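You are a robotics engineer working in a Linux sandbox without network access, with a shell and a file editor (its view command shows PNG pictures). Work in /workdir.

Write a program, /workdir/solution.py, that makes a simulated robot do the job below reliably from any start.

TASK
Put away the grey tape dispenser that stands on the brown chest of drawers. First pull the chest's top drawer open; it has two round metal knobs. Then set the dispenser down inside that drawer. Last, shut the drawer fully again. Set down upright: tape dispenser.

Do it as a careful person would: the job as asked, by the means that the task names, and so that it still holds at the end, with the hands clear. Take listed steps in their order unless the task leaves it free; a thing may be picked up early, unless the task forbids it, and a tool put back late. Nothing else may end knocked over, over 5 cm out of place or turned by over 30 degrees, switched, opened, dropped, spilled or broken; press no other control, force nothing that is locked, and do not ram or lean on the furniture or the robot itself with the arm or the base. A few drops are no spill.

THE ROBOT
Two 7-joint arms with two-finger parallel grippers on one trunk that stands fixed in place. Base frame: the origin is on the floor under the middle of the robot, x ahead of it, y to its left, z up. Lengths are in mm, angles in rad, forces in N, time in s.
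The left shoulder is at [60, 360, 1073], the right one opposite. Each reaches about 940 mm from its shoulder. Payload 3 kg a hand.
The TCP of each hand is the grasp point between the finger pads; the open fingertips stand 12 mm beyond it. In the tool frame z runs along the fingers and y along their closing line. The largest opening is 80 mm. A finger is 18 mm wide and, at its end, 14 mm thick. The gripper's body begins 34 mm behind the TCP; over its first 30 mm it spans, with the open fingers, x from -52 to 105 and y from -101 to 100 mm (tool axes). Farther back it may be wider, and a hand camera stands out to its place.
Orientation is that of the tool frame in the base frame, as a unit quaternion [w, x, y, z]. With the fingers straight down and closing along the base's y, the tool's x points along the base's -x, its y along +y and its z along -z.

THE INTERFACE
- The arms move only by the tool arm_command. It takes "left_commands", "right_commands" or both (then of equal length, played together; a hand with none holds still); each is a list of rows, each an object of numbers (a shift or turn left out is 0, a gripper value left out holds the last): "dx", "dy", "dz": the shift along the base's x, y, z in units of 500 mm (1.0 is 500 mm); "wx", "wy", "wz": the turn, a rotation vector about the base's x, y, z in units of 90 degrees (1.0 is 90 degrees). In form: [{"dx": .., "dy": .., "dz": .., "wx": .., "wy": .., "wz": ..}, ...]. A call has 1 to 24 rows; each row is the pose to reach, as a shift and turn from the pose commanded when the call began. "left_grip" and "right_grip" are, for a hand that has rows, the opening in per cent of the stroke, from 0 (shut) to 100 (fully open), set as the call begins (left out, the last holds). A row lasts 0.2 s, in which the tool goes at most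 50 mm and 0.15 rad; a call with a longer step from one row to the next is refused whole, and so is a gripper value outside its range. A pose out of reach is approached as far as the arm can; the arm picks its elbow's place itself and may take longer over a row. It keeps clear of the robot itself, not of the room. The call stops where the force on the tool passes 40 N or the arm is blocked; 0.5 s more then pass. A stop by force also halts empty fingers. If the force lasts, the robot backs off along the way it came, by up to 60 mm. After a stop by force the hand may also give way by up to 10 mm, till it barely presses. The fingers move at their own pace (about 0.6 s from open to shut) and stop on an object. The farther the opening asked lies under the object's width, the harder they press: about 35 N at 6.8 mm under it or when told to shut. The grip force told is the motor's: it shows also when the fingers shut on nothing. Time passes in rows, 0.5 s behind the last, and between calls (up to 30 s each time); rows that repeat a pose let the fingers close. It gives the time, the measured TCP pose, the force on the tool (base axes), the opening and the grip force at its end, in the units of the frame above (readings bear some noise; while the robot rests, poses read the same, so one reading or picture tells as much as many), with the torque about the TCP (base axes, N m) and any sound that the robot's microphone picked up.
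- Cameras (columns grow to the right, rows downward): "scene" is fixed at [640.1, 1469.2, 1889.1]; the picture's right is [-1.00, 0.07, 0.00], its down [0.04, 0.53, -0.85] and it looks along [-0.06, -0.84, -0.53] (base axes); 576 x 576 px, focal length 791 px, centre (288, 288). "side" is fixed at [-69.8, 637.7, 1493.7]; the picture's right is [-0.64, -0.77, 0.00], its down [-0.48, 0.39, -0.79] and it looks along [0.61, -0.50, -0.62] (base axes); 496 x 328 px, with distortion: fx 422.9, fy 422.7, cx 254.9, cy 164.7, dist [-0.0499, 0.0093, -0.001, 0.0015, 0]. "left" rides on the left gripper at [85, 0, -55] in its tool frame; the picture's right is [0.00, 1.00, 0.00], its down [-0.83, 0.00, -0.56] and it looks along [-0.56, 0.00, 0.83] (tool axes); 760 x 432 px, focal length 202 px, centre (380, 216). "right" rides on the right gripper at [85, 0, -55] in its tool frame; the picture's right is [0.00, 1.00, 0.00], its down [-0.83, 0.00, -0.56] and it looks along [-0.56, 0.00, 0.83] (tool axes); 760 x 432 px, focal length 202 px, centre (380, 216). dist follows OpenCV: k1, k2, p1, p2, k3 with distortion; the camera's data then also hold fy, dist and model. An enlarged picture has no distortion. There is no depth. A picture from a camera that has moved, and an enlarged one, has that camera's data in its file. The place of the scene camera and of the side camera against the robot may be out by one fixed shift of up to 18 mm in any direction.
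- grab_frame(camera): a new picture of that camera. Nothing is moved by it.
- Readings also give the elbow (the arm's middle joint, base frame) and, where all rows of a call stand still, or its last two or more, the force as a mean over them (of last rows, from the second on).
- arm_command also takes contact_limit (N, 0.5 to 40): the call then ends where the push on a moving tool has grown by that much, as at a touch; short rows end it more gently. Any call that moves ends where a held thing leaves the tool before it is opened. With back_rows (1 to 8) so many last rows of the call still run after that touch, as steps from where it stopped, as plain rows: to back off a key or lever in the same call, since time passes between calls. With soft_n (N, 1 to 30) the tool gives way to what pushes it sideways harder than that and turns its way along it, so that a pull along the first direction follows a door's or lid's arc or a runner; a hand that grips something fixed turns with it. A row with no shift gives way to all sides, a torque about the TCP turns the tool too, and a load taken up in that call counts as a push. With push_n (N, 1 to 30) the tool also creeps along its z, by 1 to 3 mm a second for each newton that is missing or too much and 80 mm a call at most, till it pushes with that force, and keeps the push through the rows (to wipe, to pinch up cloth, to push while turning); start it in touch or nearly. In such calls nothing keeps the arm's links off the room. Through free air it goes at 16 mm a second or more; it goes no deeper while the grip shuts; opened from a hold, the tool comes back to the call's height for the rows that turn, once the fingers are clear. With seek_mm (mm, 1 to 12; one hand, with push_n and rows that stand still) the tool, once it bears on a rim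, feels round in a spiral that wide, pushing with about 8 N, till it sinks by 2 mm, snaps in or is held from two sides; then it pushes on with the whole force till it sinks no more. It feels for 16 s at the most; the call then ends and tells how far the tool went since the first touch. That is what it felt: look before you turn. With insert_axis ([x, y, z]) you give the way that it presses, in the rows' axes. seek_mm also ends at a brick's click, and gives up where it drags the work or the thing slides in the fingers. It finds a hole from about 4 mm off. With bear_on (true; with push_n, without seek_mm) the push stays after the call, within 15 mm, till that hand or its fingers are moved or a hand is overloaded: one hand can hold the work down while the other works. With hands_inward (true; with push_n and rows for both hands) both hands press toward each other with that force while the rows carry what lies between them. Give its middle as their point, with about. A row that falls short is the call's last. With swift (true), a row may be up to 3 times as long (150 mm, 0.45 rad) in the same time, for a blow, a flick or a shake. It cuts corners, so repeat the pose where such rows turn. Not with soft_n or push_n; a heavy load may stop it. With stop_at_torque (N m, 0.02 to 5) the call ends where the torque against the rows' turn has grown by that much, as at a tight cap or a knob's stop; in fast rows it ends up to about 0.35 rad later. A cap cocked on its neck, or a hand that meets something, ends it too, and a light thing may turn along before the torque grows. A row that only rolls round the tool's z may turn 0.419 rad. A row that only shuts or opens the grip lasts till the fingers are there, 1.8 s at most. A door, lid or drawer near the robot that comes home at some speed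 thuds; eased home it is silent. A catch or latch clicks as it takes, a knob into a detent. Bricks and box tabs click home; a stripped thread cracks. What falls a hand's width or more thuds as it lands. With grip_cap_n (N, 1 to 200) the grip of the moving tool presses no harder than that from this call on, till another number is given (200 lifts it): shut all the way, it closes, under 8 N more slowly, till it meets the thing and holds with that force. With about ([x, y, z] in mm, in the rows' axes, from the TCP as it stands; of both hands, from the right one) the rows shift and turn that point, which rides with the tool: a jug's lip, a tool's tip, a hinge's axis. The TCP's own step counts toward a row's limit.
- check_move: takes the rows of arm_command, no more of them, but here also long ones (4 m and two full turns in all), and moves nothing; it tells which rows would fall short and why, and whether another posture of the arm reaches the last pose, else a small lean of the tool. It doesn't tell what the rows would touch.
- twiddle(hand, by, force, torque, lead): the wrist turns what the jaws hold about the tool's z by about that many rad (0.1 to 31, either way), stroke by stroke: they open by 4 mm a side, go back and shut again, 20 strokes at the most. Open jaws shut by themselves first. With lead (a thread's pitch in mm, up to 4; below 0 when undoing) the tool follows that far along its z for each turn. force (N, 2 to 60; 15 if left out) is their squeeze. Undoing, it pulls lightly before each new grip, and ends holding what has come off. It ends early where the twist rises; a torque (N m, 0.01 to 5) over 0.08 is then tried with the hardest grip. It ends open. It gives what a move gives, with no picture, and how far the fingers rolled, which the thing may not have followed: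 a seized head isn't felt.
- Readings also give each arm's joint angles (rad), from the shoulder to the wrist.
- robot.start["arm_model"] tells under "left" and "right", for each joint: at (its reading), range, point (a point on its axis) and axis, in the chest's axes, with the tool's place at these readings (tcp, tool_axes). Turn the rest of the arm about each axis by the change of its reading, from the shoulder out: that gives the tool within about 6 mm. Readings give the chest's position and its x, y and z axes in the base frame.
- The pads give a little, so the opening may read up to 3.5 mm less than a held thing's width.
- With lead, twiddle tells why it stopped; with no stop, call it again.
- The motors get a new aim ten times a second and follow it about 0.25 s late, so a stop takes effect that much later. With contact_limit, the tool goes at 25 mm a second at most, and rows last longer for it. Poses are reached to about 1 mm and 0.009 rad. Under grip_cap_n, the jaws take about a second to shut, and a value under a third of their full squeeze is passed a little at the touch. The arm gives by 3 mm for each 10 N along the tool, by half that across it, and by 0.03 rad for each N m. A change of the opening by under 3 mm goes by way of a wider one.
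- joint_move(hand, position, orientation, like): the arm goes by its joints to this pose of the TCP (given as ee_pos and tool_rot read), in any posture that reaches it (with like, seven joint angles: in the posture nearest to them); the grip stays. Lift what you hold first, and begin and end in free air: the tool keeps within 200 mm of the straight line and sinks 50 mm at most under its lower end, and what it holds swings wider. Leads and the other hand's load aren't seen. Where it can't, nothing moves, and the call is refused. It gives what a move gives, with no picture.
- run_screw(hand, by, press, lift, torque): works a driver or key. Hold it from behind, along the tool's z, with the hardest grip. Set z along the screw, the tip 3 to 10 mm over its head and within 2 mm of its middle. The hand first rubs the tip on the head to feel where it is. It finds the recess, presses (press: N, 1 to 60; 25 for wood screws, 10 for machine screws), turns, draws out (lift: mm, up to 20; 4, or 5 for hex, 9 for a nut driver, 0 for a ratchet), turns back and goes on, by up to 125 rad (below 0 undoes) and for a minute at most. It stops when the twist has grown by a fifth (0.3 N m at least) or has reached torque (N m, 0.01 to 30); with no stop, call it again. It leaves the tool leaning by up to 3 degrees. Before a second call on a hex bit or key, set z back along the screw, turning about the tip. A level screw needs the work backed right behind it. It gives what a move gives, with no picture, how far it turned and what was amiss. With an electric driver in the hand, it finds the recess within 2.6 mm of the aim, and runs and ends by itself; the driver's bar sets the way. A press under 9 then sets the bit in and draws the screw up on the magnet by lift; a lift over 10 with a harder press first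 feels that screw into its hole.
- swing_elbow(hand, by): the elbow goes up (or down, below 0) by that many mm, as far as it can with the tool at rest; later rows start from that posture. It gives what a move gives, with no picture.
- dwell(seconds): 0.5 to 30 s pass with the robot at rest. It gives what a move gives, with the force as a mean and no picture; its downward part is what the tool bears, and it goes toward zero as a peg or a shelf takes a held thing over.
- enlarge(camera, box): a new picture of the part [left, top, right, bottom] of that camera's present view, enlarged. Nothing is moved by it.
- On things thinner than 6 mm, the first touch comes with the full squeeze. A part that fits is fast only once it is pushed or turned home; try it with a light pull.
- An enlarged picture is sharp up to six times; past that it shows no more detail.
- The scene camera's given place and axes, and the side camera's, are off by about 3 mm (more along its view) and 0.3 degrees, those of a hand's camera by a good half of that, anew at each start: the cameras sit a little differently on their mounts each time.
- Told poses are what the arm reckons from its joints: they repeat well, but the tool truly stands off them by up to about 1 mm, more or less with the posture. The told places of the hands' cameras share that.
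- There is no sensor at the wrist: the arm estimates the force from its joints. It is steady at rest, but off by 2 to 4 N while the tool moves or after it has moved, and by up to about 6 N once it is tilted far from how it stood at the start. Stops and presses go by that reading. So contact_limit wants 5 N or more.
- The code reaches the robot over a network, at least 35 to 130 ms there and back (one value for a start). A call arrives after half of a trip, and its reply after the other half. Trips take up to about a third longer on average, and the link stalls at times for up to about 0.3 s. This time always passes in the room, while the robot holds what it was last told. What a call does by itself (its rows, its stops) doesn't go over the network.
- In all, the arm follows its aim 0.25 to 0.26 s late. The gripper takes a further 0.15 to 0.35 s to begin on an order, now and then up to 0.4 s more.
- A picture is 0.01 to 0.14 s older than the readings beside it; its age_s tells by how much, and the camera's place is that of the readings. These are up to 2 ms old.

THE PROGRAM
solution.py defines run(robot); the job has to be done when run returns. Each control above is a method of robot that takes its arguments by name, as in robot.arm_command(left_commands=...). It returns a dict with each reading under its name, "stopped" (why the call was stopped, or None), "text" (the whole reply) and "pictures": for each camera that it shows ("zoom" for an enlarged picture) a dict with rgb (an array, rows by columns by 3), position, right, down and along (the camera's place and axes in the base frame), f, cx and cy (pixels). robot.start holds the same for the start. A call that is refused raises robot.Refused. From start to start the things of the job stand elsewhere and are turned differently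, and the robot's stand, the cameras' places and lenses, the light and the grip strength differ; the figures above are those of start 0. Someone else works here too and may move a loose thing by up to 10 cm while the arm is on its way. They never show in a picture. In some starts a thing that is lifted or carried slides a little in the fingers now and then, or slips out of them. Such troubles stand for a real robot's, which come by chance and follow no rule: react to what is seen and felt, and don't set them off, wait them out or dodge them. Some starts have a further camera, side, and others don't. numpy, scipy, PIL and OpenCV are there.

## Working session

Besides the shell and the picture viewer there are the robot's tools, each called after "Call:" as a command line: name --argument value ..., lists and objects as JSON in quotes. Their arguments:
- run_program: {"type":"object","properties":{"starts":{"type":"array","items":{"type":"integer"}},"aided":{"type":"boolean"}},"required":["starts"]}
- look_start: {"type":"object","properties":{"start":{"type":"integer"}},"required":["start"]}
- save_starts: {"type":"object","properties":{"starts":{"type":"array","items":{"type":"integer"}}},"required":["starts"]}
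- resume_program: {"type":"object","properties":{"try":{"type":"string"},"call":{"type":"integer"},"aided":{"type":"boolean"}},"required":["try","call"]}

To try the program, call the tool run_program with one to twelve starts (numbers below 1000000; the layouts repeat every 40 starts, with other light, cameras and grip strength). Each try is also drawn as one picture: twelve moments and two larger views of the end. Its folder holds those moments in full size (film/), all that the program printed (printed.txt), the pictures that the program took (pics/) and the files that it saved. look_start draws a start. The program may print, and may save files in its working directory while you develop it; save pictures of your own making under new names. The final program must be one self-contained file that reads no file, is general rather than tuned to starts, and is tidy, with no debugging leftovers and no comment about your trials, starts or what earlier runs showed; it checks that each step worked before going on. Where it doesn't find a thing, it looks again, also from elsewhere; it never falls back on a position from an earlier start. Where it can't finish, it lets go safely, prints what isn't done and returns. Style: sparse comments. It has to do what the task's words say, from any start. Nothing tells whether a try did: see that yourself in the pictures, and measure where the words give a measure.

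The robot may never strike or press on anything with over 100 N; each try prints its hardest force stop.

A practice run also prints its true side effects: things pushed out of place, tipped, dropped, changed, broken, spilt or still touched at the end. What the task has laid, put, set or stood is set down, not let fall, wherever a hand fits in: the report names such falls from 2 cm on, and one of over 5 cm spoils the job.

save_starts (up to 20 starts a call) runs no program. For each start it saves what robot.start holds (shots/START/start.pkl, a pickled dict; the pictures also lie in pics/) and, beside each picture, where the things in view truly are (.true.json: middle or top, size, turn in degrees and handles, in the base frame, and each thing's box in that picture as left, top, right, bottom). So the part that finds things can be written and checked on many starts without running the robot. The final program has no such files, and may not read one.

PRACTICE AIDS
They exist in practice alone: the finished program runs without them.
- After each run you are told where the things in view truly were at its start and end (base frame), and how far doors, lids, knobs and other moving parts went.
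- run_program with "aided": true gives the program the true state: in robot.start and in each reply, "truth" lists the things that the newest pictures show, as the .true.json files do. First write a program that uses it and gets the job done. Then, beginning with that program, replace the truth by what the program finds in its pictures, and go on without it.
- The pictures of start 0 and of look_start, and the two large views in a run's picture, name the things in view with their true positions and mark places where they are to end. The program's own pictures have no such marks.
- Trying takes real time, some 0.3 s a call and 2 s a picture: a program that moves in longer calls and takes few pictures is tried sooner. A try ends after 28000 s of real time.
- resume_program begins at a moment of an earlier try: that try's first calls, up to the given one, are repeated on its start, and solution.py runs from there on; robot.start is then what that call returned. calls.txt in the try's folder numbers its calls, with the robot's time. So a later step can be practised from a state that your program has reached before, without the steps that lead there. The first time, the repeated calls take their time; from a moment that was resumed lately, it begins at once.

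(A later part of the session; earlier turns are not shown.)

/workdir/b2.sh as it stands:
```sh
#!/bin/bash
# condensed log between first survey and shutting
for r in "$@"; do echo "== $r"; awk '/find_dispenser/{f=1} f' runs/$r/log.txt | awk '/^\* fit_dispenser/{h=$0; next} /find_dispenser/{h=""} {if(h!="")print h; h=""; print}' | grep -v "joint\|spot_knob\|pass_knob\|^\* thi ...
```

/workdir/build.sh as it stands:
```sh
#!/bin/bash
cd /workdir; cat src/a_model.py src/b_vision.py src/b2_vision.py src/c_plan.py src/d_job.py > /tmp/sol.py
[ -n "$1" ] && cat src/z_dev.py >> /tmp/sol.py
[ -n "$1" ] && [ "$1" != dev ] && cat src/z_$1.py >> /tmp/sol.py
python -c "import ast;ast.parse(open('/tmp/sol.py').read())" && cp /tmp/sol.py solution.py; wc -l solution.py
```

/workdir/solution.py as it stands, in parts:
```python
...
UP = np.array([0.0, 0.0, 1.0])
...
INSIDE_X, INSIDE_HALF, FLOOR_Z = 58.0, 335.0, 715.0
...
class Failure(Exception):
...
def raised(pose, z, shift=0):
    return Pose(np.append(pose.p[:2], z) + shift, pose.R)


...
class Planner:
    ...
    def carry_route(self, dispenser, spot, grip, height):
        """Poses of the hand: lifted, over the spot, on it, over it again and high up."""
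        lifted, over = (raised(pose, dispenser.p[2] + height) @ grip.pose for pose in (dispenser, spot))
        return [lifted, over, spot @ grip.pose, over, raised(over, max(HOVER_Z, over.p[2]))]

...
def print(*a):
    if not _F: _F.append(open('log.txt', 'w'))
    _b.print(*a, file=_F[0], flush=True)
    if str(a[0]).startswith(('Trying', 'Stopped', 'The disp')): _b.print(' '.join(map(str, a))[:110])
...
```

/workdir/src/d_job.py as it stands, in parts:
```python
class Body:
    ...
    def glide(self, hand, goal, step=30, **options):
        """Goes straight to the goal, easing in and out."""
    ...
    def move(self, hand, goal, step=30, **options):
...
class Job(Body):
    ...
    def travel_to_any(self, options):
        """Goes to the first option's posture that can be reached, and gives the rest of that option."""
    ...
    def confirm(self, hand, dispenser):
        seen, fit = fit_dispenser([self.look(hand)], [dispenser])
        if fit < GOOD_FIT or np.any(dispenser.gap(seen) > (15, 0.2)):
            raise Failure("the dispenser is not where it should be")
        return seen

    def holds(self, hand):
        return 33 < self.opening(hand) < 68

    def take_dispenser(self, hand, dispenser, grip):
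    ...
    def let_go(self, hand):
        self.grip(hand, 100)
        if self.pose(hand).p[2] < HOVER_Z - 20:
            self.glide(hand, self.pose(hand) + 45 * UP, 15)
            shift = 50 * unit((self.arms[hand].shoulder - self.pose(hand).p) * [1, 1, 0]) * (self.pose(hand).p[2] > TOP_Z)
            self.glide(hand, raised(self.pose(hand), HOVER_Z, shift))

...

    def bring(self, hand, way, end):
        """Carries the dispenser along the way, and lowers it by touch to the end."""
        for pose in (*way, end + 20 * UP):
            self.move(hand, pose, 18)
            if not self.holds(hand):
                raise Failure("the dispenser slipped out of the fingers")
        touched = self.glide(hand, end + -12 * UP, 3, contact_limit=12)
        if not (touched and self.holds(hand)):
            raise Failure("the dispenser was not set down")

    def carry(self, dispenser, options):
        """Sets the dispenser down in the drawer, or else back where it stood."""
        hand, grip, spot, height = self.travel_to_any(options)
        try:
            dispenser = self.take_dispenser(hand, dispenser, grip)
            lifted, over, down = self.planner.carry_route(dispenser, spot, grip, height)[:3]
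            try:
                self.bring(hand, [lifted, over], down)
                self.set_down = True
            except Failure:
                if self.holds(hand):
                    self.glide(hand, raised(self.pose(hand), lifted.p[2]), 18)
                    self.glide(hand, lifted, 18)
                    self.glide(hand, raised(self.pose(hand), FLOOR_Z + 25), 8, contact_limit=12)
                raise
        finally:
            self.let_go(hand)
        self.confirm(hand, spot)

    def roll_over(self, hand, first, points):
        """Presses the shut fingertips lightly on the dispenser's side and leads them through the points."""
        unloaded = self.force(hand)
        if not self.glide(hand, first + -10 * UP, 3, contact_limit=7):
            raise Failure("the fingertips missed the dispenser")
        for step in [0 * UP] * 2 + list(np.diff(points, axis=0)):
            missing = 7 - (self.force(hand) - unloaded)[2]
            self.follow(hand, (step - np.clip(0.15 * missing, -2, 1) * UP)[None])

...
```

Call:
run_program --starts '[0,1,5,15,18,24,27,32,34,35,22,9]' --aided true

```text
start 0: the program ran to its end; ended at 148 s after 81 calls; force stops 0; side effects: none; picture: runs/030_start0/film.png
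truly, at the start (base frame, mm): top supply chest drawer middle [705.0, -50.0, 749.0], slid to 0.0 (shut 0.0, open 343.0); tape dispenser middle [750.0, -116.0, 916.0], turned 57.0 degrees; mug middle [697.0, 163.0, 927.0], turned -160.0 degrees; folded cleaning cloth middle [777.0, -320.0, 890.0], turned -90.0 degrees; hole punch lever middle [870.0, 33.0, 938.0], turned to -0.0 degrees (shut 0.0, open 16.0); hole punch middle [870.0, 43.0, 899.0], turned 0.0 degrees
truly, at the end (base frame, mm): top supply chest drawer middle [705.0, -50.0, 749.0], slid to -0.0 (shut 0.0, open 343.0); tape dispenser middle [707.0, 89.0, 751.0], turned 135.0 degrees; mug middle [697.0, 163.0, 927.0], turned -160.0 degrees; hole punch lever middle [870.0, 33.0, 938.0], turned to -0.0 degrees (shut 0.0, open 16.0); hole punch middle [870.0, 43.0, 899.0], turned 0.0 degrees
truly, parts that move: top supply chest drawer slides from 0 (shut) to 343 (open) mm: 0 at the start, 0 to 259.3 on the way, -0 at the end; hole punch lever turns from 0 (shut) to 16 (open) degrees: -0 at the start, -0 to -0 on the way, -0 at the end; second supply chest drawer slides from 0 (shut) to 343 (open) mm: 0 at the start, 0 to 0 on the way, 0 at the end
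The dispenser stands in the top drawer, and the drawer is shut.

start 1: the program ran to its end; ended at 217 s after 106 calls; force stops 0; side effects: none; picture: runs/030_start1/film.png
truly, at the start (base frame, mm): top supply chest drawer middle [888.0, -32.0, 749.0], slid to 0.0 (shut 0.0, open 343.0); tape dispenser middle [887.0, -59.0, 916.0], turned 120.0 degrees; mug middle [730.0, 115.0, 927.0], turned -115.0 degrees; hole punch lever middle [944.0, 145.0, 938.0], turned to -0.0 degrees (shut 0.0, open 16.0); hole punch middle [937.0, 152.0, 899.0], turned 45.0 degrees
truly, at the end (base frame, mm): top supply chest drawer middle [888.0, -32.0, 749.0], slid to -0.0 (shut 0.0, open 343.0); tape dispenser middle [927.0, -98.0, 751.0], turned 105.0 degrees; mug middle [730.0, 115.0, 927.0], turned -115.0 degrees; pencil middle [782.0, -60.0, 726.0], turned -47.0 degrees; pencil middle [770.0, -69.0, 719.0], turned -48.0 degrees; marker pen middle [639.0, 91.0, 724.0], turned -41.0 degrees; pencil middle [783.0, -60.0, 719.0], turned -47.0 degrees; hole punch lever middle [944.0, 145.0, 938.0], turned to -0.0 degrees (shut 0.0, open 16.0); hole punch middle [937.0, 152.0, 899.0], turned 45.0 degrees
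truly, parts that move: top supply chest drawer slides from 0 (shut) to 343 (open) mm: 0 at the start, 0 to 300.2 on the way, -0 at the end; hole punch lever turns from 0 (shut) to 16 (open) degrees: -0 at the start, -0 to -0 on the way, -0 at the end; second supply chest drawer slides from 0 (shut) to 343 (open) mm: 0 at the start, 0 to 0 on the way, 0 at the end
The dispenser stands in the top drawer, and the drawer is shut.

start 5: the program ran to its end; ended at 159 s after 87 calls; force stops 0; side effects: none; picture: runs/030_start5/film.png
truly, at the start (base frame, mm): top supply chest drawer middle [817.0, 110.0, 749.0], slid to 0.0 (shut 0.0, open 343.0); tape dispenser middle [948.0, 206.0, 916.0], turned -161.0 degrees; mug middle [630.0, 375.0, 927.0], turned -115.0 degrees
truly, at the end (base frame, mm): top supply chest drawer middle [817.0, 110.0, 749.0], slid to -0.0 (shut 0.0, open 343.0); tape dispenser middle [741.0, 231.0, 751.0], turned -60.0 degrees; folded cleaning cloth middle [1059.0, -31.0, 890.0], turned -45.0 degrees; pencil middle [712.0, 82.0, 726.0], turned -47.0 degrees; pencil middle [700.0, 72.0, 719.0], turned -48.0 degrees; pencil middle [712.0, 82.0, 719.0], turned -47.0 degrees
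truly, parts that move: top supply chest drawer slides from 0 (shut) to 343 (open) mm: 0 at the start, 0 to 299.1 on the way, -0 at the end; second supply chest drawer slides from 0 (shut) to 343 (open) mm: 0 at the start, 0 to 0 on the way, 0 at the end; hole punch lever turns from 0 (shut) to 16 (open) degrees: -0 at the start, -0 to -0 on the way, -0 at the end
The dispenser stands in the top drawer, and the drawer is shut.

start 15: the program ran to its end; ended at 202 s after 103 calls; force stops 0; side effects: none; picture: runs/030_start15/film.png
truly, at the start (base frame, mm): top supply chest drawer middle [888.0, 39.0, 749.0], slid to 0.0 (shut 0.0, open 343.0); tape dispenser middle [851.0, -38.0, 916.0], turned -19.0 degrees; mug middle [690.0, 225.0, 927.0], turned -115.0 degrees; hole punch lever middle [905.0, 255.0, 938.0], turned to -0.0 degrees (shut 0.0, open 16.0); hole punch middle [897.0, 262.0, 899.0], turned 45.0 degrees
truly, at the end (base frame, mm): top supply chest drawer middle [888.0, 39.0, 749.0], slid to -0.0 (shut 0.0, open 343.0); tape dispenser middle [897.0, 49.0, 751.0], turned -60.0 degrees; mug middle [690.0, 225.0, 927.0], turned -115.0 degrees; hole punch lever middle [905.0, 255.0, 938.0], turned to -0.0 degrees (shut 0.0, open 16.0); hole punch middle [897.0, 262.0, 899.0], turned 45.0 degrees
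truly, parts that move: top supply chest drawer slides from 0 (shut) to 343 (open) mm: 0 at the start, 0 to 299.9 on the way, -0 at the end; hole punch lever turns from 0 (shut) to 16 (open) degrees: -0 at the start, -0 to -0 on the way, -0 at the end; second supply chest drawer slides from 0 (shut) to 343 (open) mm: 0 at the start, 0 to 0 on the way, 0 at the end
Trying again: the dispenser is not where it should be
The dispenser stands in the top drawer, and the drawer is shut.

start 18: the program ran to its end; ended at 199 s after 96 calls; force stops 0; side effects: none; picture: runs/030_start18/film.png
truly, at the start (base frame, mm): top supply chest drawer middle [852.0, 4.0, 749.0], slid to 0.0 (shut 0.0, open 343.0); tape dispenser middle [837.0, 8.0, 916.0], turned 87.0 degrees; mug middle [695.0, 149.0, 927.0], turned -115.0 degrees; hole punch lever middle [910.0, 179.0, 938.0], turned to -0.0 degrees (shut 0.0, open 16.0); hole punch middle [902.0, 186.0, 899.0], turned 45.0 degrees
truly, at the end (base frame, mm): top supply chest drawer middle [852.0, 4.0, 749.0], slid to 0.0 (shut 0.0, open 343.0); tape dispenser middle [869.0, 20.0, 751.0], turned 105.0 degrees; folded cleaning cloth middle [1094.0, -137.0, 890.0], turned -45.0 degrees
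truly, parts that move: top supply chest drawer slides from 0 (shut) to 343 (open) mm: 0 at the start, 0 to 298.2 on the way, 0 at the end; hole punch lever turns from 0 (shut) to 16 (open) degrees: -0 at the start, -0 to -0 on the way, -0 at the end; second supply chest drawer slides from 0 (shut) to 343 (open) mm: 0 at the start, 0 to 0 on the way, 0 at the end
The dispenser stands in the top drawer, and the drawer is shut.

start 24: the program ran to its end; ended at 243 s after 119 calls; force stops 0; side effects: none; picture: runs/030_start24/film.png
truly, at the start (base frame, mm): top supply chest drawer middle [705.0, -50.0, 749.0], slid to 0.0 (shut 0.0, open 343.0); tape dispenser middle [804.0, -82.0, 916.0], turned -21.0 degrees; mug middle [697.0, 167.0, 927.0], turned -160.0 degrees; folded cleaning cloth middle [777.0, -320.0, 890.0], turned -90.0 degrees; hole punch lever middle [870.0, 37.0, 938.0], turned to -0.0 degrees (shut 0.0, open 16.0); hole punch middle [870.0, 47.0, 899.0], turned 0.0 degrees
truly, at the end (base frame, mm): top supply chest drawer middle [705.0, -50.0, 749.0], slid to -0.0 (shut 0.0, open 343.0); tape dispenser middle [717.0, 17.0, 751.0], turned -60.0 degrees; mug middle [697.0, 167.0, 927.0], turned -160.0 degrees; hole punch lever middle [870.0, 37.0, 938.0], turned to -0.0 degrees (shut 0.0, open 16.0); hole punch middle [870.0, 47.0, 899.0], turned 0.0 degrees
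truly, parts that move: top supply chest drawer slides from 0 (shut) to 343 (open) mm: 0 at the start, 0 to 278.7 on the way, -0 at the end; hole punch lever turns from 0 (shut) to 16 (open) degrees: -0 at the start, -0 to -0 on the way, -0 at the end; second supply chest drawer slides from 0 (shut) to 343 (open) mm: 0 at the start, 0 to 0 on the way, 0 at the end
Trying again: the right hand was stopped on its way
The dispenser stands in the top drawer, and the drawer is shut.

start 27: the program ran to its end; ended at 210 s after 103 calls; force stops 0; side effects: none; picture: runs/030_start27/film.png
truly, at the start (base frame, mm): top supply chest drawer middle [958.0, 39.0, 749.0], slid to 0.0 (shut 0.0, open 343.0); tape dispenser middle [865.0, 172.0, 916.0], turned 67.0 degrees; mug middle [763.0, 296.0, 927.0], turned -115.0 degrees
truly, at the end (base frame, mm): top supply chest drawer middle [958.0, 39.0, 749.0], slid to 0.0 (shut 0.0, open 343.0); tape dispenser middle [878.0, 157.0, 751.0], turned 61.0 degrees; mug middle [763.0, 296.0, 927.0], turned -115.0 degrees; pencil middle [853.0, 11.0, 726.0], turned -47.0 degrees; marker pen middle [709.0, 161.0, 724.0], turned -41.0 degrees; pencil middle [841.0, 1.0, 719.0], turned -48.0 degrees; pencil middle [853.0, 11.0, 719.0], turned -47.0 degrees
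truly, parts that move: top supply chest drawer slides from 0 (shut) to 343 (open) mm: 0 at the start, 0 to 299.6 on the way, 0 at the end; hole punch lever turns from 0 (shut) to 16 (open) degrees: -0 at the start, -0 to -0 on the way, -0 at the end; second supply chest drawer slides from 0 (shut) to 343 (open) mm: 0 at the start, 0 to 0 on the way, 0 at the end
The dispenser stands in the top drawer, and the drawer is shut.

start 32: the program ran to its end; ended at 194 s after 99 calls; force stops 0; side effects: none; picture: runs/030_start32/film.png
truly, at the start (base frame, mm): top supply chest drawer middle [755.0, 0.0, 749.0], slid to 0.0 (shut 0.0, open 343.0); tape dispenser middle [904.0, -122.0, 916.0], turned 1.0 degrees; folded cleaning cloth middle [827.0, -270.0, 890.0], turned -90.0 degrees; mug middle [747.0, 207.0, 927.0], turned -160.0 degrees; hole punch lever middle [920.0, 76.0, 938.0], turned to -0.0 degrees (shut 0.0, open 16.0)
truly, at the end (base frame, mm): top supply chest drawer middle [755.0, 0.0, 749.0], slid to -0.0 (shut 0.0, open 343.0); tape dispenser middle [801.0, 70.0, 751.0], turned -45.0 degrees; mug middle [747.0, 207.0, 927.0], turned -160.0 degrees; hole punch lever middle [920.0, 76.0, 938.0], turned to -0.0 degrees (shut 0.0, open 16.0); hole punch middle [920.0, 86.0, 899.0], turned 0.0 degrees
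truly, parts that move: top supply chest drawer slides from 0 (shut) to 343 (open) mm: 0 at the start, 0 to 299.2 on the way, -0 at the end; hole punch lever turns from 0 (shut) to 16 (open) degrees: -0 at the start, -0 to -0 on the way, -0 at the end; second supply chest drawer slides from 0 (shut) to 343 (open) mm: 0 at the start, 0 to 0 on the way, 0 at the end
The dispenser stands in the top drawer, and the drawer is shut.

start 34: the program ran to its end; ended at 158 s after 84 calls; force stops 0; side effects: none; picture: runs/030_start34/film.png
truly, at the start (base frame, mm): top supply chest drawer middle [705.0, -50.0, 749.0], slid to 0.0 (shut 0.0, open 343.0); tape dispenser middle [605.0, -132.0, 916.0], turned -169.0 degrees; mug middle [697.0, 239.0, 927.0], turned -160.0 degrees; folded cleaning cloth middle [777.0, -320.0, 890.0], turned -90.0 degrees; hole punch lever middle [870.0, 109.0, 938.0], turned to -0.0 degrees (shut 0.0, open 16.0); hole punch middle [870.0, 119.0, 899.0], turned 0.0 degrees
truly, at the end (base frame, mm): top supply chest drawer middle [705.0, -50.0, 749.0], slid to 0.0 (shut 0.0, open 343.0); tape dispenser middle [708.0, -191.0, 751.0], turned -135.0 degrees; mug middle [697.0, 239.0, 927.0], turned -160.0 degrees; pencil middle [611.0, 5.0, 726.0], turned -92.0 degrees; pencil middle [596.0, 6.0, 719.0], turned -93.0 degrees; pencil middle [611.0, 4.0, 719.0], turned -92.0 degrees; hole punch lever middle [870.0, 109.0, 938.0], turned to -0.0 degrees (shut 0.0, open 16.0); hole punch middle [870.0, 119.0, 899.0], turned 0.0 degrees
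truly, parts that move: top supply chest drawer slides from 0 (shut) to 343 (open) mm: 0 at the start, 0 to 260.4 on the way, 0 at the end; hole punch lever turns from 0 (shut) to 16 (open) degrees: -0 at the start, -0 to -0 on the way, -0 at the end; second supply chest drawer slides from 0 (shut) to 343 (open) mm: 0 at the start, 0 to 0 on the way, 0 at the end
The dispenser stands in the top drawer, and the drawer is shut.

start 35: the program ran to its end; ended at 201 s after 102 calls; force stops 0; side effects: none; picture: runs/030_start35/film.png
truly, at the start (base frame, mm): top supply chest drawer middle [852.0, 4.0, 749.0], slid to 0.0 (shut 0.0, open 343.0); tape dispenser middle [831.0, -22.0, 916.0], turned -69.0 degrees; mug middle [659.0, 262.0, 927.0], turned -115.0 degrees; hole punch lever middle [874.0, 293.0, 938.0], turned to -0.0 degrees (shut 0.0, open 16.0); hole punch middle [866.0, 301.0, 899.0], turned 45.0 degrees
truly, at the end (base frame, mm): top supply chest drawer middle [852.0, 4.0, 749.0], slid to 0.0 (shut 0.0, open 343.0); tape dispenser middle [881.0, 31.0, 751.0], turned -90.0 degrees; folded cleaning cloth middle [1094.0, -136.0, 890.0], turned -45.0 degrees
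truly, parts that move: top supply chest drawer slides from 0 (shut) to 343 (open) mm: 0 at the start, 0 to 299.4 on the way, 0 at the end; hole punch lever turns from 0 (shut) to 16 (open) degrees: -0 at the start, -0 to -0 on the way, -0 at the end; second supply chest drawer slides from 0 (shut) to 343 (open) mm: 0 at the start, 0 to 0 on the way, 0 at the end
The dispenser stands in the top drawer, and the drawer is shut.

start 22: the program ran to its end; ended at 232 s after 117 calls; force stops 0; side effects: none; picture: runs/030_start22/film.png
truly, at the start (base frame, mm): top supply chest drawer middle [755.0, -200.0, 749.0], slid to 0.0 (shut 0.0, open 343.0); tape dispenser middle [858.0, -135.0, 916.0], turned 0.0 degrees; mug middle [689.0, 120.0, 927.0], turned -160.0 degrees; hole punch lever middle [862.0, -10.0, 938.0], turned to -0.0 degrees (shut 0.0, open 16.0); hole punch middle [862.0, 0.0, 899.0], turned 0.0 degrees
truly, at the end (base frame, mm): top supply chest drawer middle [755.0, -200.0, 749.0], slid to -0.0 (shut 0.0, open 343.0); tape dispenser middle [765.0, -130.0, 751.0], turned -120.0 degrees; mug middle [689.0, 120.0, 927.0], turned -160.0 degrees; hole punch lever middle [862.0, -10.0, 938.0], turned to -0.0 degrees (shut 0.0, open 16.0); hole punch middle [862.0, 0.0, 899.0], turned 0.0 degrees
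truly, parts that move: top supply chest drawer slides from 0 (shut) to 343 (open) mm: 0 at the start, 0 to 300.2 on the way, -0 at the end; hole punch lever turns from 0 (shut) to 16 (open) degrees: -0 at the start, -0 to -0 on the way, -0 at the end; second supply chest drawer slides from 0 (shut) to 343 (open) mm: 0 at the start, 0 to 0 on the way, 0 at the end
Trying again: the dispenser is not where it should be
The dispenser stands in the top drawer, and the drawer is shut.

start 9: the program ran to its end; ended at 200 s after 101 calls; force stops 0; side effects: none; picture: runs/030_start9/film.png
truly, at the start (base frame, mm): top supply chest drawer middle [923.0, 4.0, 749.0], slid to 0.0 (shut 0.0, open 343.0); tape dispenser middle [814.0, 73.0, 916.0], turned -19.0 degrees; mug middle [655.0, 188.0, 927.0], turned -115.0 degrees; hole punch lever middle [869.0, 218.0, 938.0], turned to -0.0 degrees (shut 0.0, open 16.0); hole punch middle [862.0, 225.0, 899.0], turned 45.0 degrees
truly, at the end (base frame, mm): top supply chest drawer middle [923.0, 4.0, 749.0], slid to 0.0 (shut 0.0, open 343.0); tape dispenser middle [845.0, 124.0, 751.0], turned 0.0 degrees; mug middle [655.0, 188.0, 927.0], turned -115.0 degrees; hole punch lever middle [869.0, 218.0, 938.0], turned to -0.0 degrees (shut 0.0, open 16.0); pencil middle [818.0, -24.0, 726.0], turned -47.0 degrees; pencil middle [806.0, -34.0, 719.0], turned -48.0 degrees; hole punch middle [862.0, 225.0, 899.0], turned 45.0 degrees; marker pen middle [674.0, 126.0, 724.0], turned -41.0 degrees; pencil middle [818.0, -25.0, 719.0], turned -47.0 degrees
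truly, parts that move: top supply chest drawer slides from 0 (shut) to 343 (open) mm: 0 at the start, 0 to 299.2 on the way, 0 at the end; hole punch lever turns from 0 (shut) to 16 (open) degrees: -0 at the start, -0 to -0 on the way, -0 at the end; second supply chest drawer slides from 0 (shut) to 343 (open) mm: 0 at the start, 0 to 0 on the way, 0 at the end
Trying again: the dispenser is not where it should be
The dispenser stands in the top drawer, and the drawer is shut.
```

```bash
cd /workdir && ./b2.sh 030_start24 | head -60; grep "^\* things" runs/030_start24/log.txt; grep "^\* find_chest\|^\* pass_knob" runs/030_start24/log.txt
```

```text
== 030_start24
* find_dispenser (<[810.9 -84.7 880. ] -22.8>, 0.75) 1.3s
  68.3 view#10 right ([804.0, -82.0, 916.0], -21.0, 0, [880.0, 952.0])
* find_dispenser (<[808.9 -83.4 880. ] -21.4>, 0.76) 2.0s
* carry_options () 0.0s
* slide_options (12, (2.63, right, Grip(lean=0, x=-65, z=35, flipped=False, roll=0), <[ 712.  -152.9  880. ] -21.4>)) 2.6s
  75.2 view#11 right ([804.0, -82.0, 916.0], -21.0, 0, [880.0, 952.0])
* fit_dispenser (<[808.1 -83.8 880. ] -20.9>, 0.88) 0.1s
  80.0 arm_c r [747.3 -59.9 977.3] F [ 1.  -0.5 -0.1] op 80.0 T0  {'contact_limit': 15}  
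  80.0 view#12 right ([804.0, -82.0, 916.0], -21.0, 0, [880.0, 952.0])
* fit_dispenser (<[808.  -84.3 880. ] -21.2>, 0.87) 0.1s
  83.5 arm_c r [747.  -60.5 918. ] F [-0.3  0.3  1.9] op 80.0 T0  {'contact_limit': 10}  
  87.3 arm_c r [746.9 -60.5 918.3] F [2.  1.5 1.2] op 38.1 T0  {'right_grip': 0}  
  88.8 arm_c r [746.8 -60.6 918.3] F [0.  0.8 3. ] op 38.1 T0  {'right_grip': 0}  
  94.2 arm_c r [ 651.7 -129.6  918.4] F [3.2 3.  0.8] op 37.8 T0    
  95.9 arm_c r [ 651.6 -129.8  918.4] F [-0.6  1.4 -0.2] op 80.0 T0  {'right_grip': 100}  
  98.3 arm_c r [ 651.7 -128.7  963.2] F [-0.8 -1.2 -0.4] op 80.0 T0    
  100.1 arm_c r [ 605.7 -147.4 1059.6] F [0.4 1.4 0. ] op 80.0 T0    
  101.9 view#13 right ([708.0, -152.0, 916.0], -21.0, 0, [880.0, 952.0])
  105.7 view#14 right ([708.0, -152.0, 916.0], -21.0, 0, [880.0, 952.0])
* find_dispenser (<[ 714.5 -151.9  880. ] -21.1>, 0.79) 1.4s
  109.7 view#15 right ([708.0, -152.0, 916.0], -21.0, 0, [880.0, 952.0])
* find_dispenser (<[ 714.  -152.1  880. ] -20.6>, 0.82) 2.0s
* carry_options (8, (4.35, right, Grip(lean=15, x=8, z=36, flipped=True, roll=0), <[437.8  19.5 715. ] -59.7>, 45)) 5.0s
  122.3 view#16 right ([708.0, -152.0, 916.0], -21.0, 0, [880.0, 952.0])
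* fit_dispenser (<[ 707.3 -150.8  880. ] -20.9>, 0.88) 0.1s
  126.9 arm_c r [ 704.1 -148.8  977.4] F [-0.4  1.2  0.5] op 80.0 T0  {'contact_limit': 15}  
  126.9 view#17 right ([708.0, -152.0, 916.0], -21.0, 0, [880.0, 952.0])
* fit_dispenser (<[ 706.6 -151.1  880. ] -21.2>, 0.84) 0.1s
  130.4 arm_c r [ 712.3 -153.6  918.9] F [-1.6  1.   0.1] op 80.0 T0  {'contact_limit': 10}  
  132.9 arm_c r [ 712.3 -153.4  918.7] F [-2.4  0.6  1. ] op 58.0 T0  {'right_grip': 0}  
  134.2 arm_c r [ 712.5 -153.7  918.7] F [-1.4  3.6  0.5] op 58.0 T0  {'right_grip': 0}  
  135.7 arm_c r [ 714.1 -153.9  964.3] F [-0.1  2.2  0.1] op 48.0 T0    
  136.6 arm_c r [ 713.6 -154.   963.9] F [0.5 2.3 0.7] op 5.9 T0   stopped in row 2 (right hand): the held thing left the tool
  138.2 arm_c r [ 713.8 -154.2  963.8] F [1.  1.5 1.1] op 80.0 T0  {'right_grip': 100}  
  139.8 arm_c r [ 713.8 -154.4 1008.4] F [ 0.1 -0.3 -0.3] op 80.0 T0    
  141.4 arm_c r [ 665.3 -169.3 1060.3] F [ 1.2  2.3 -1.3] op 80.0 T0    
Trying again: the right hand was stopped on its way
  146.3 view#18 right ([706.0, -163.0, 916.0], -22.0, 0, [880.0, 952.0])
  150.4 view#19 right ([706.0, -163.0, 916.0], -22.0, 0, [880.0, 952.0])
* find_dispenser (<[ 713.4 -162.8  880. ] -22.1>, 0.78) 1.3s
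  155.1 view#20 right ([706.0, -163.0, 916.0], -22.0, 0, [880.0, 952.0])
* find_dispenser (<[ 711.3 -163.3  880. ] -21.9>, 0.82) 1.9s
* carry_options (8, (4.05, right, Grip(lean=15, x=8, z=36, flipped=True, roll=0), <[437.8  19.5 715. ] -59.7>, 45)) 4.5s
  167.3 view#21 right ([706.0, -163.0, 916.0], -22.0, 0, [880.0, 952.0])
* fit_dispenser (<[ 705.1 -161.8  880. ] -21.6>, 0.88) 0.1s
  171.9 arm_c r [ 701.7 -160.1  977.3] F [-0.2  0.3  0.8] op 80.0 T0  {'contact_limit': 15}  
  171.9 view#22 right ([706.0, -163.0, 916.0], -22.0, 0, [880.0, 952.0])
* fit_dispenser (<[ 705.2 -162.3  880. ] -22.2>, 0.83) 0.1s
  175.5 arm_c r [ 710.9 -164.8  919.3] F [ 0.6  1.7 -0.1] op 80.0 T0  {'contact_limit': 10}  
  178.1 arm_c r [ 711.1 -164.8  919.2] F [ 0.7  1.4 -0.7] op 58.0 T0  {'right_grip': 0}  
  179.4 arm_c r [ 711.  -164.8  919.3] F [-0.9  2.5 -1. ] op 58.0 T0  {'right_grip': 0}  
  180.8 arm_c r [ 711.7 -165.3  963.6] F [-0.4  1.9 -7.9] op 58.0 T1    
  184.4 arm_c r [577.1 -76.4 963.2] F [ 1.5  0.2 -6.9] op 58.0 T0    
  188.0 arm_c r [441.4  14.2 964. ] F [ 1.3 -0.5 -5.7] op 58.0 T1    
  192.0 arm_c r [441.2  12.5 773.6] F [-1.1  1.1 -5.7] op 58.0 T1    
  195.3 arm_c r [442.2  12.8 753.7] F [-0.6  2.2 -6.1] op 58.0 T0  {'contact_limit': 12} stopped in row 14 (right
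  196.5 arm_c r [441.1  13.5 753.7] F [-1.1  1.1  0.1] op 80.0 T0  {'right_grip': 100}  
  198.2 arm_c r [441.4  13.2 798.9] F [ 0.4  1.9 -0.8] op 80.0 T0    
  201.6 arm_c r [ 441.5   13.4 1060.2] F [-0.3  1.8  0. ] op 80.0 T0    
* things | pale err [-4.2 -0.2] 1 fit 0.82 | dark err [ 9.1 -3.3] -2 fit 0.59 | green err [-5.7 10.4] 3 fit 0.74
* things | pale err [-4.5  2.7] -1 fit 0.83 | dark err [ 9.8 -0. ] -3 fit 0.61 | green err [-4.5 12. ] 4 fit 0.72
* things | pale err [-3.5  3. ] -2 fit 0.83 | dark err [ 9.5 -0.4] -3 fit 0.60 | green err [-5.5 12.3] 5 fit 0.73
* find_chest (<[536.8 -52.4   0. ] 0.3>, [0.74, 0.77, 0.72, 0.85]) 0.3s
* pass_knob <[533.1 151.1 769. ] 0.3> 0.1s
* pass_knob <[253.4 150.3 769.7] 0.3> 0.2s
* pass_knob <[253.8 149.9 769.9] 0.3> 0.1s
* pass_knob <[532.7 151.2 769.1] 0.3> 0.1s
```

View /workdir/runs/030_start24/film.png

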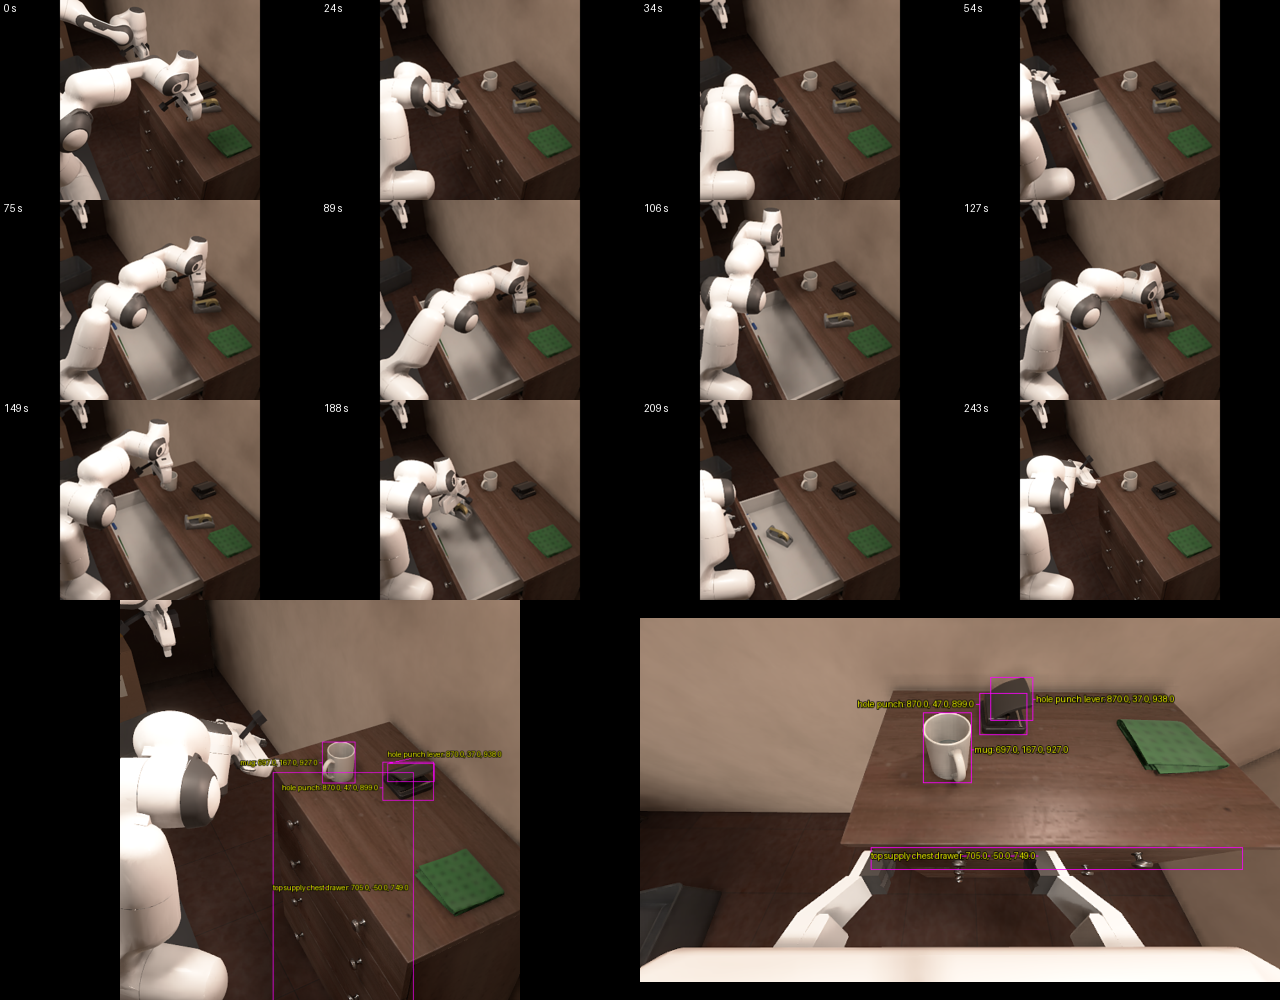

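```bash
cd /workdir && python - <<'E'
p='src/d_job.py'; s=open(p).read()
def rep(a,b):
    global s
    assert s.count(a)==1,(a,s.count(a))
    s=s.replace(a,b)
old=s[s.index("    def bring(self"):s.index("    def roll_over(")]
new='''    def bring(self, hand, way, end):
        """Carries the dispenser along the way, and lowers it by touch to the end."""
        for pose in (*way, end + 20 * UP):
            if self.holds(hand):
                self.move(hand, pose, 18)
        if not (self.holds(hand) and self.glide(hand, end + -12 * UP, 3, contact_limit=12) and self.holds(hand)):
            raise Failure("the dispenser was not set down")

    def carry(self, dispenser, options):
        """Sets the dispenser down in the drawer, or else back where it stood."""
        hand, grip, spot, height = self.travel_to_any(options)
        try:
            dispenser = self.take_dispenser(hand, dispenser, grip)
            lifted, over, down = self.planner.carry_route(dispenser, spot, grip, height)[:3]
            try:
                self.bring(hand, [lifted, over], down)
                self.set_down = True
            except Failure:
                if not self.holds(hand):
                    raise Failure("the dispenser slipped out of the fingers") from None
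                self.glide(hand, raised(self.pose(hand), lifted.p[2]), 18)
                self.glide(hand, lifted, 18)
                self.glide(hand, raised(self.pose(hand), FLOOR_Z + 25), 8, contact_limit=12)
                raise
        finally:
            self.let_go(hand)
        self.confirm(hand, spot)

'''
s=s.replace(old,new)
open(p,'w').write(s)
E
./build.sh; python - <<'E'
import ast,re,collections
src=open('/workdir/solution.py').read(); t=ast.parse(src)
names=[]
for n in ast.walk(t):
    if isinstance(n,(ast.FunctionDef,ast.ClassDef)): names.append(n.name)
for n in t.body:
    if isinstance(n,ast.Assign): names+= [x.id for tt in n.targets for x in ast.walk(tt) if isinstance(x,ast.Name)]
    if isinstance(n,(ast.Import,ast.ImportFrom)): names+=[a.asname or a.name for a in n.names]
attrs=set(re.findall(r'self\.(\w+)',src))
for n in set(names)|attrs:
    if len(re.findall(r'\b'+n+r'\b',src))<2: print('unused',n)
print(collections.Counter(min(len(l)//10*10,140) for l in src.split('\n') if len(l)>110))
for i,l in enumerate(src.split('\n')):
    if len(l)>120: print(i+1,len(l),l)
E
python -m pyflakes solution.py; python -m black --version; which ruff yapf autopep8
```

```text
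1308 solution.py
unused run
unused __call__
unused __add__
unused __matmul__
Counter({110: 41, 120: 25, 130: 6})
31 137           + [((x0, -6, z0), (x1, 6, z1)) for x0, x1, z0, z1 in ((39, 68, 73, 82), (67, 77, 45, 76), (56, 68, 33, 45), (39, 56, 22, 33))],
221 125                                   for x, y0, y1, z0, z1 in ((11, 0, 18, -8, 14), (12, 0, 18, -8, -6), (13, 7, 33, -35, -24)))
299 122         total += np.sum(seen * contrast(view.sample(view.log, outline + step) - view.sample(view.log, outline - step)), 1)
397 121         wood, tape, self.seen, log = view.wood[crop] + view.green[crop], view.tape[crop], view.seen[crop], view.log[crop]
467 124         seeds = [nudged(Pose(middle, turn(UP, a)), (x, 0, 0)) @ rest for a in range(0, 360, 15) for x in (-35, -10, 15, 40)]
516 121             total += area * cv2.countNonZero(image) * np.array([cv2.mean(gain, image)[0], cv2.mean(view.seen, image)[0]])
520 131     votes = sum(view.sample(gain, points + z * UP) for view, gain in zip(views, gains) for z in np.linspace(0.2, 0.8, 4) * size[2])
535 127         self.fits = {shade: fit_thing(views, [gain[shade] for gain in gains], chest, boxes) for shade, boxes in THINGS.items()}
553 127         cells = grid(np.arange(low[0], high[0] + 30, self.CELL), np.arange(low[1], high[1], self.CELL), [FLOOR_Z + 3])[:, :, 0]
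564 123             edges = np.linalg.norm(np.dstack([ndimage.morphological_gradient(flat[..., c], 3) for c in range(3)]), axis=-1)
571 122         foot = self.chest.local(spot.place(grid(*(span if abs(up) < 0.5 else [0] for span, up in zip(spans, spot.R[2])))))
715 124                                np.linalg.norm(centres - self.arms[name].shoulder, axis=-1) - 140) for name in (hand, other))
719 129         return (np.minimum.reduce([self.room(centres, things), box_distance(centres, *BEAM) - 8, own, far, idle]) - radii).min(1)
734 123                 q[live], error = arm.solve(q[live], p + part * shift, Rotation.from_rotvec(part * spin).as_matrix() @ R, 3)
760 128         vias = np.vstack([middle, self.rest[hand], middle + random.normal(size=(200, 7)) * np.linspace(0.1, 0.7, 200)[:, None]])
764 132             if self.clearance(hand, np.vstack([start + parts * (via - start), via + parts * (goal - via)]), OPEN_HAND).min() > need:
804 121                 R = turn(UP, heading + swing) @ leaning(np.degrees(np.arctan2(np.hypot(*sight[:2]), -sight[2])) - offset)
858 132             cost += np.array([clutter(spot) + np.dot(dispenser.gap(spot), [1 / 300, 0.6]) + (self.chest.local(spot.p)[1] / 200) ** 2
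877 123         local, opening = self.chest.inverse() @ dispenser, ((INSIDE_X - self.pull, -INSIDE_HALF), (TOP_FRONT, INSIDE_HALF))
878 126         return min((box_distance(local.place(outline[:, :3])[:, :2], *opening) + outline[:, 3]).max() for outline in outlines)
927 130         tools = [self.chest.R @ turn(UP, a) @ leaning(lean) for lean in (0, -14, 14, -28, 28, -45, 45) for a in range(0, 360, 15)]
931 124             routes = [stroke_route(*(Pose(end, R).back(FINGERTIP) for end in ends), -35 * dispenser.R[:, 2]) for R in tools]
932 121             options += self.stroke_options(routes, self.awkwardness(dispenser) + clutter(standing(dispenser)) - 15, True)
934 133         ranked = [(after + (clutter(moved) + clutter(standing(moved))) / 2 + 60 / np.linalg.norm(shift), point, inward, shift, moved)
961 126         return Pose(self.state[f"{hand}_ee_pos"], Rotation.from_quat(np.roll(self.state[f"{hand}_tool_rot"], -1)).as_matrix())
1026 121         views = {hand: [View(self.robot.start["pictures"][hand], self.pose(hand), self.opening(hand))] for hand in HANDS}
1095 126         stopped = self.glide(hand, start + GIVE * (push - inward * (push @ inward)) + (self.planner.pull - pull) * inward, 14)
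1152 121         return self.look(*self.travel_to_any(self.planner.view_options(chest.place(eye), chest.place(target), postures)))
1199 122             shift = 50 * unit((self.arms[hand].shoulder - self.pose(hand).p) * [1, 1, 0]) * (self.pose(hand).p[2] > TOP_Z)
python3.13: No module named pyflakes
python3.13: No module named black
which: no ruff in (/usr/local/sbin:/usr/local/bin:/usr/sbin:/usr/bin:/sbin:/bin)
which: no yapf in (/usr/local/sbin:/usr/local/bin:/usr/sbin:/usr/bin:/sbin:/bin)
which: no autopep8 in (/usr/local/sbin:/usr/local/bin:/usr/sbin:/usr/bin:/sbin:/bin)
```

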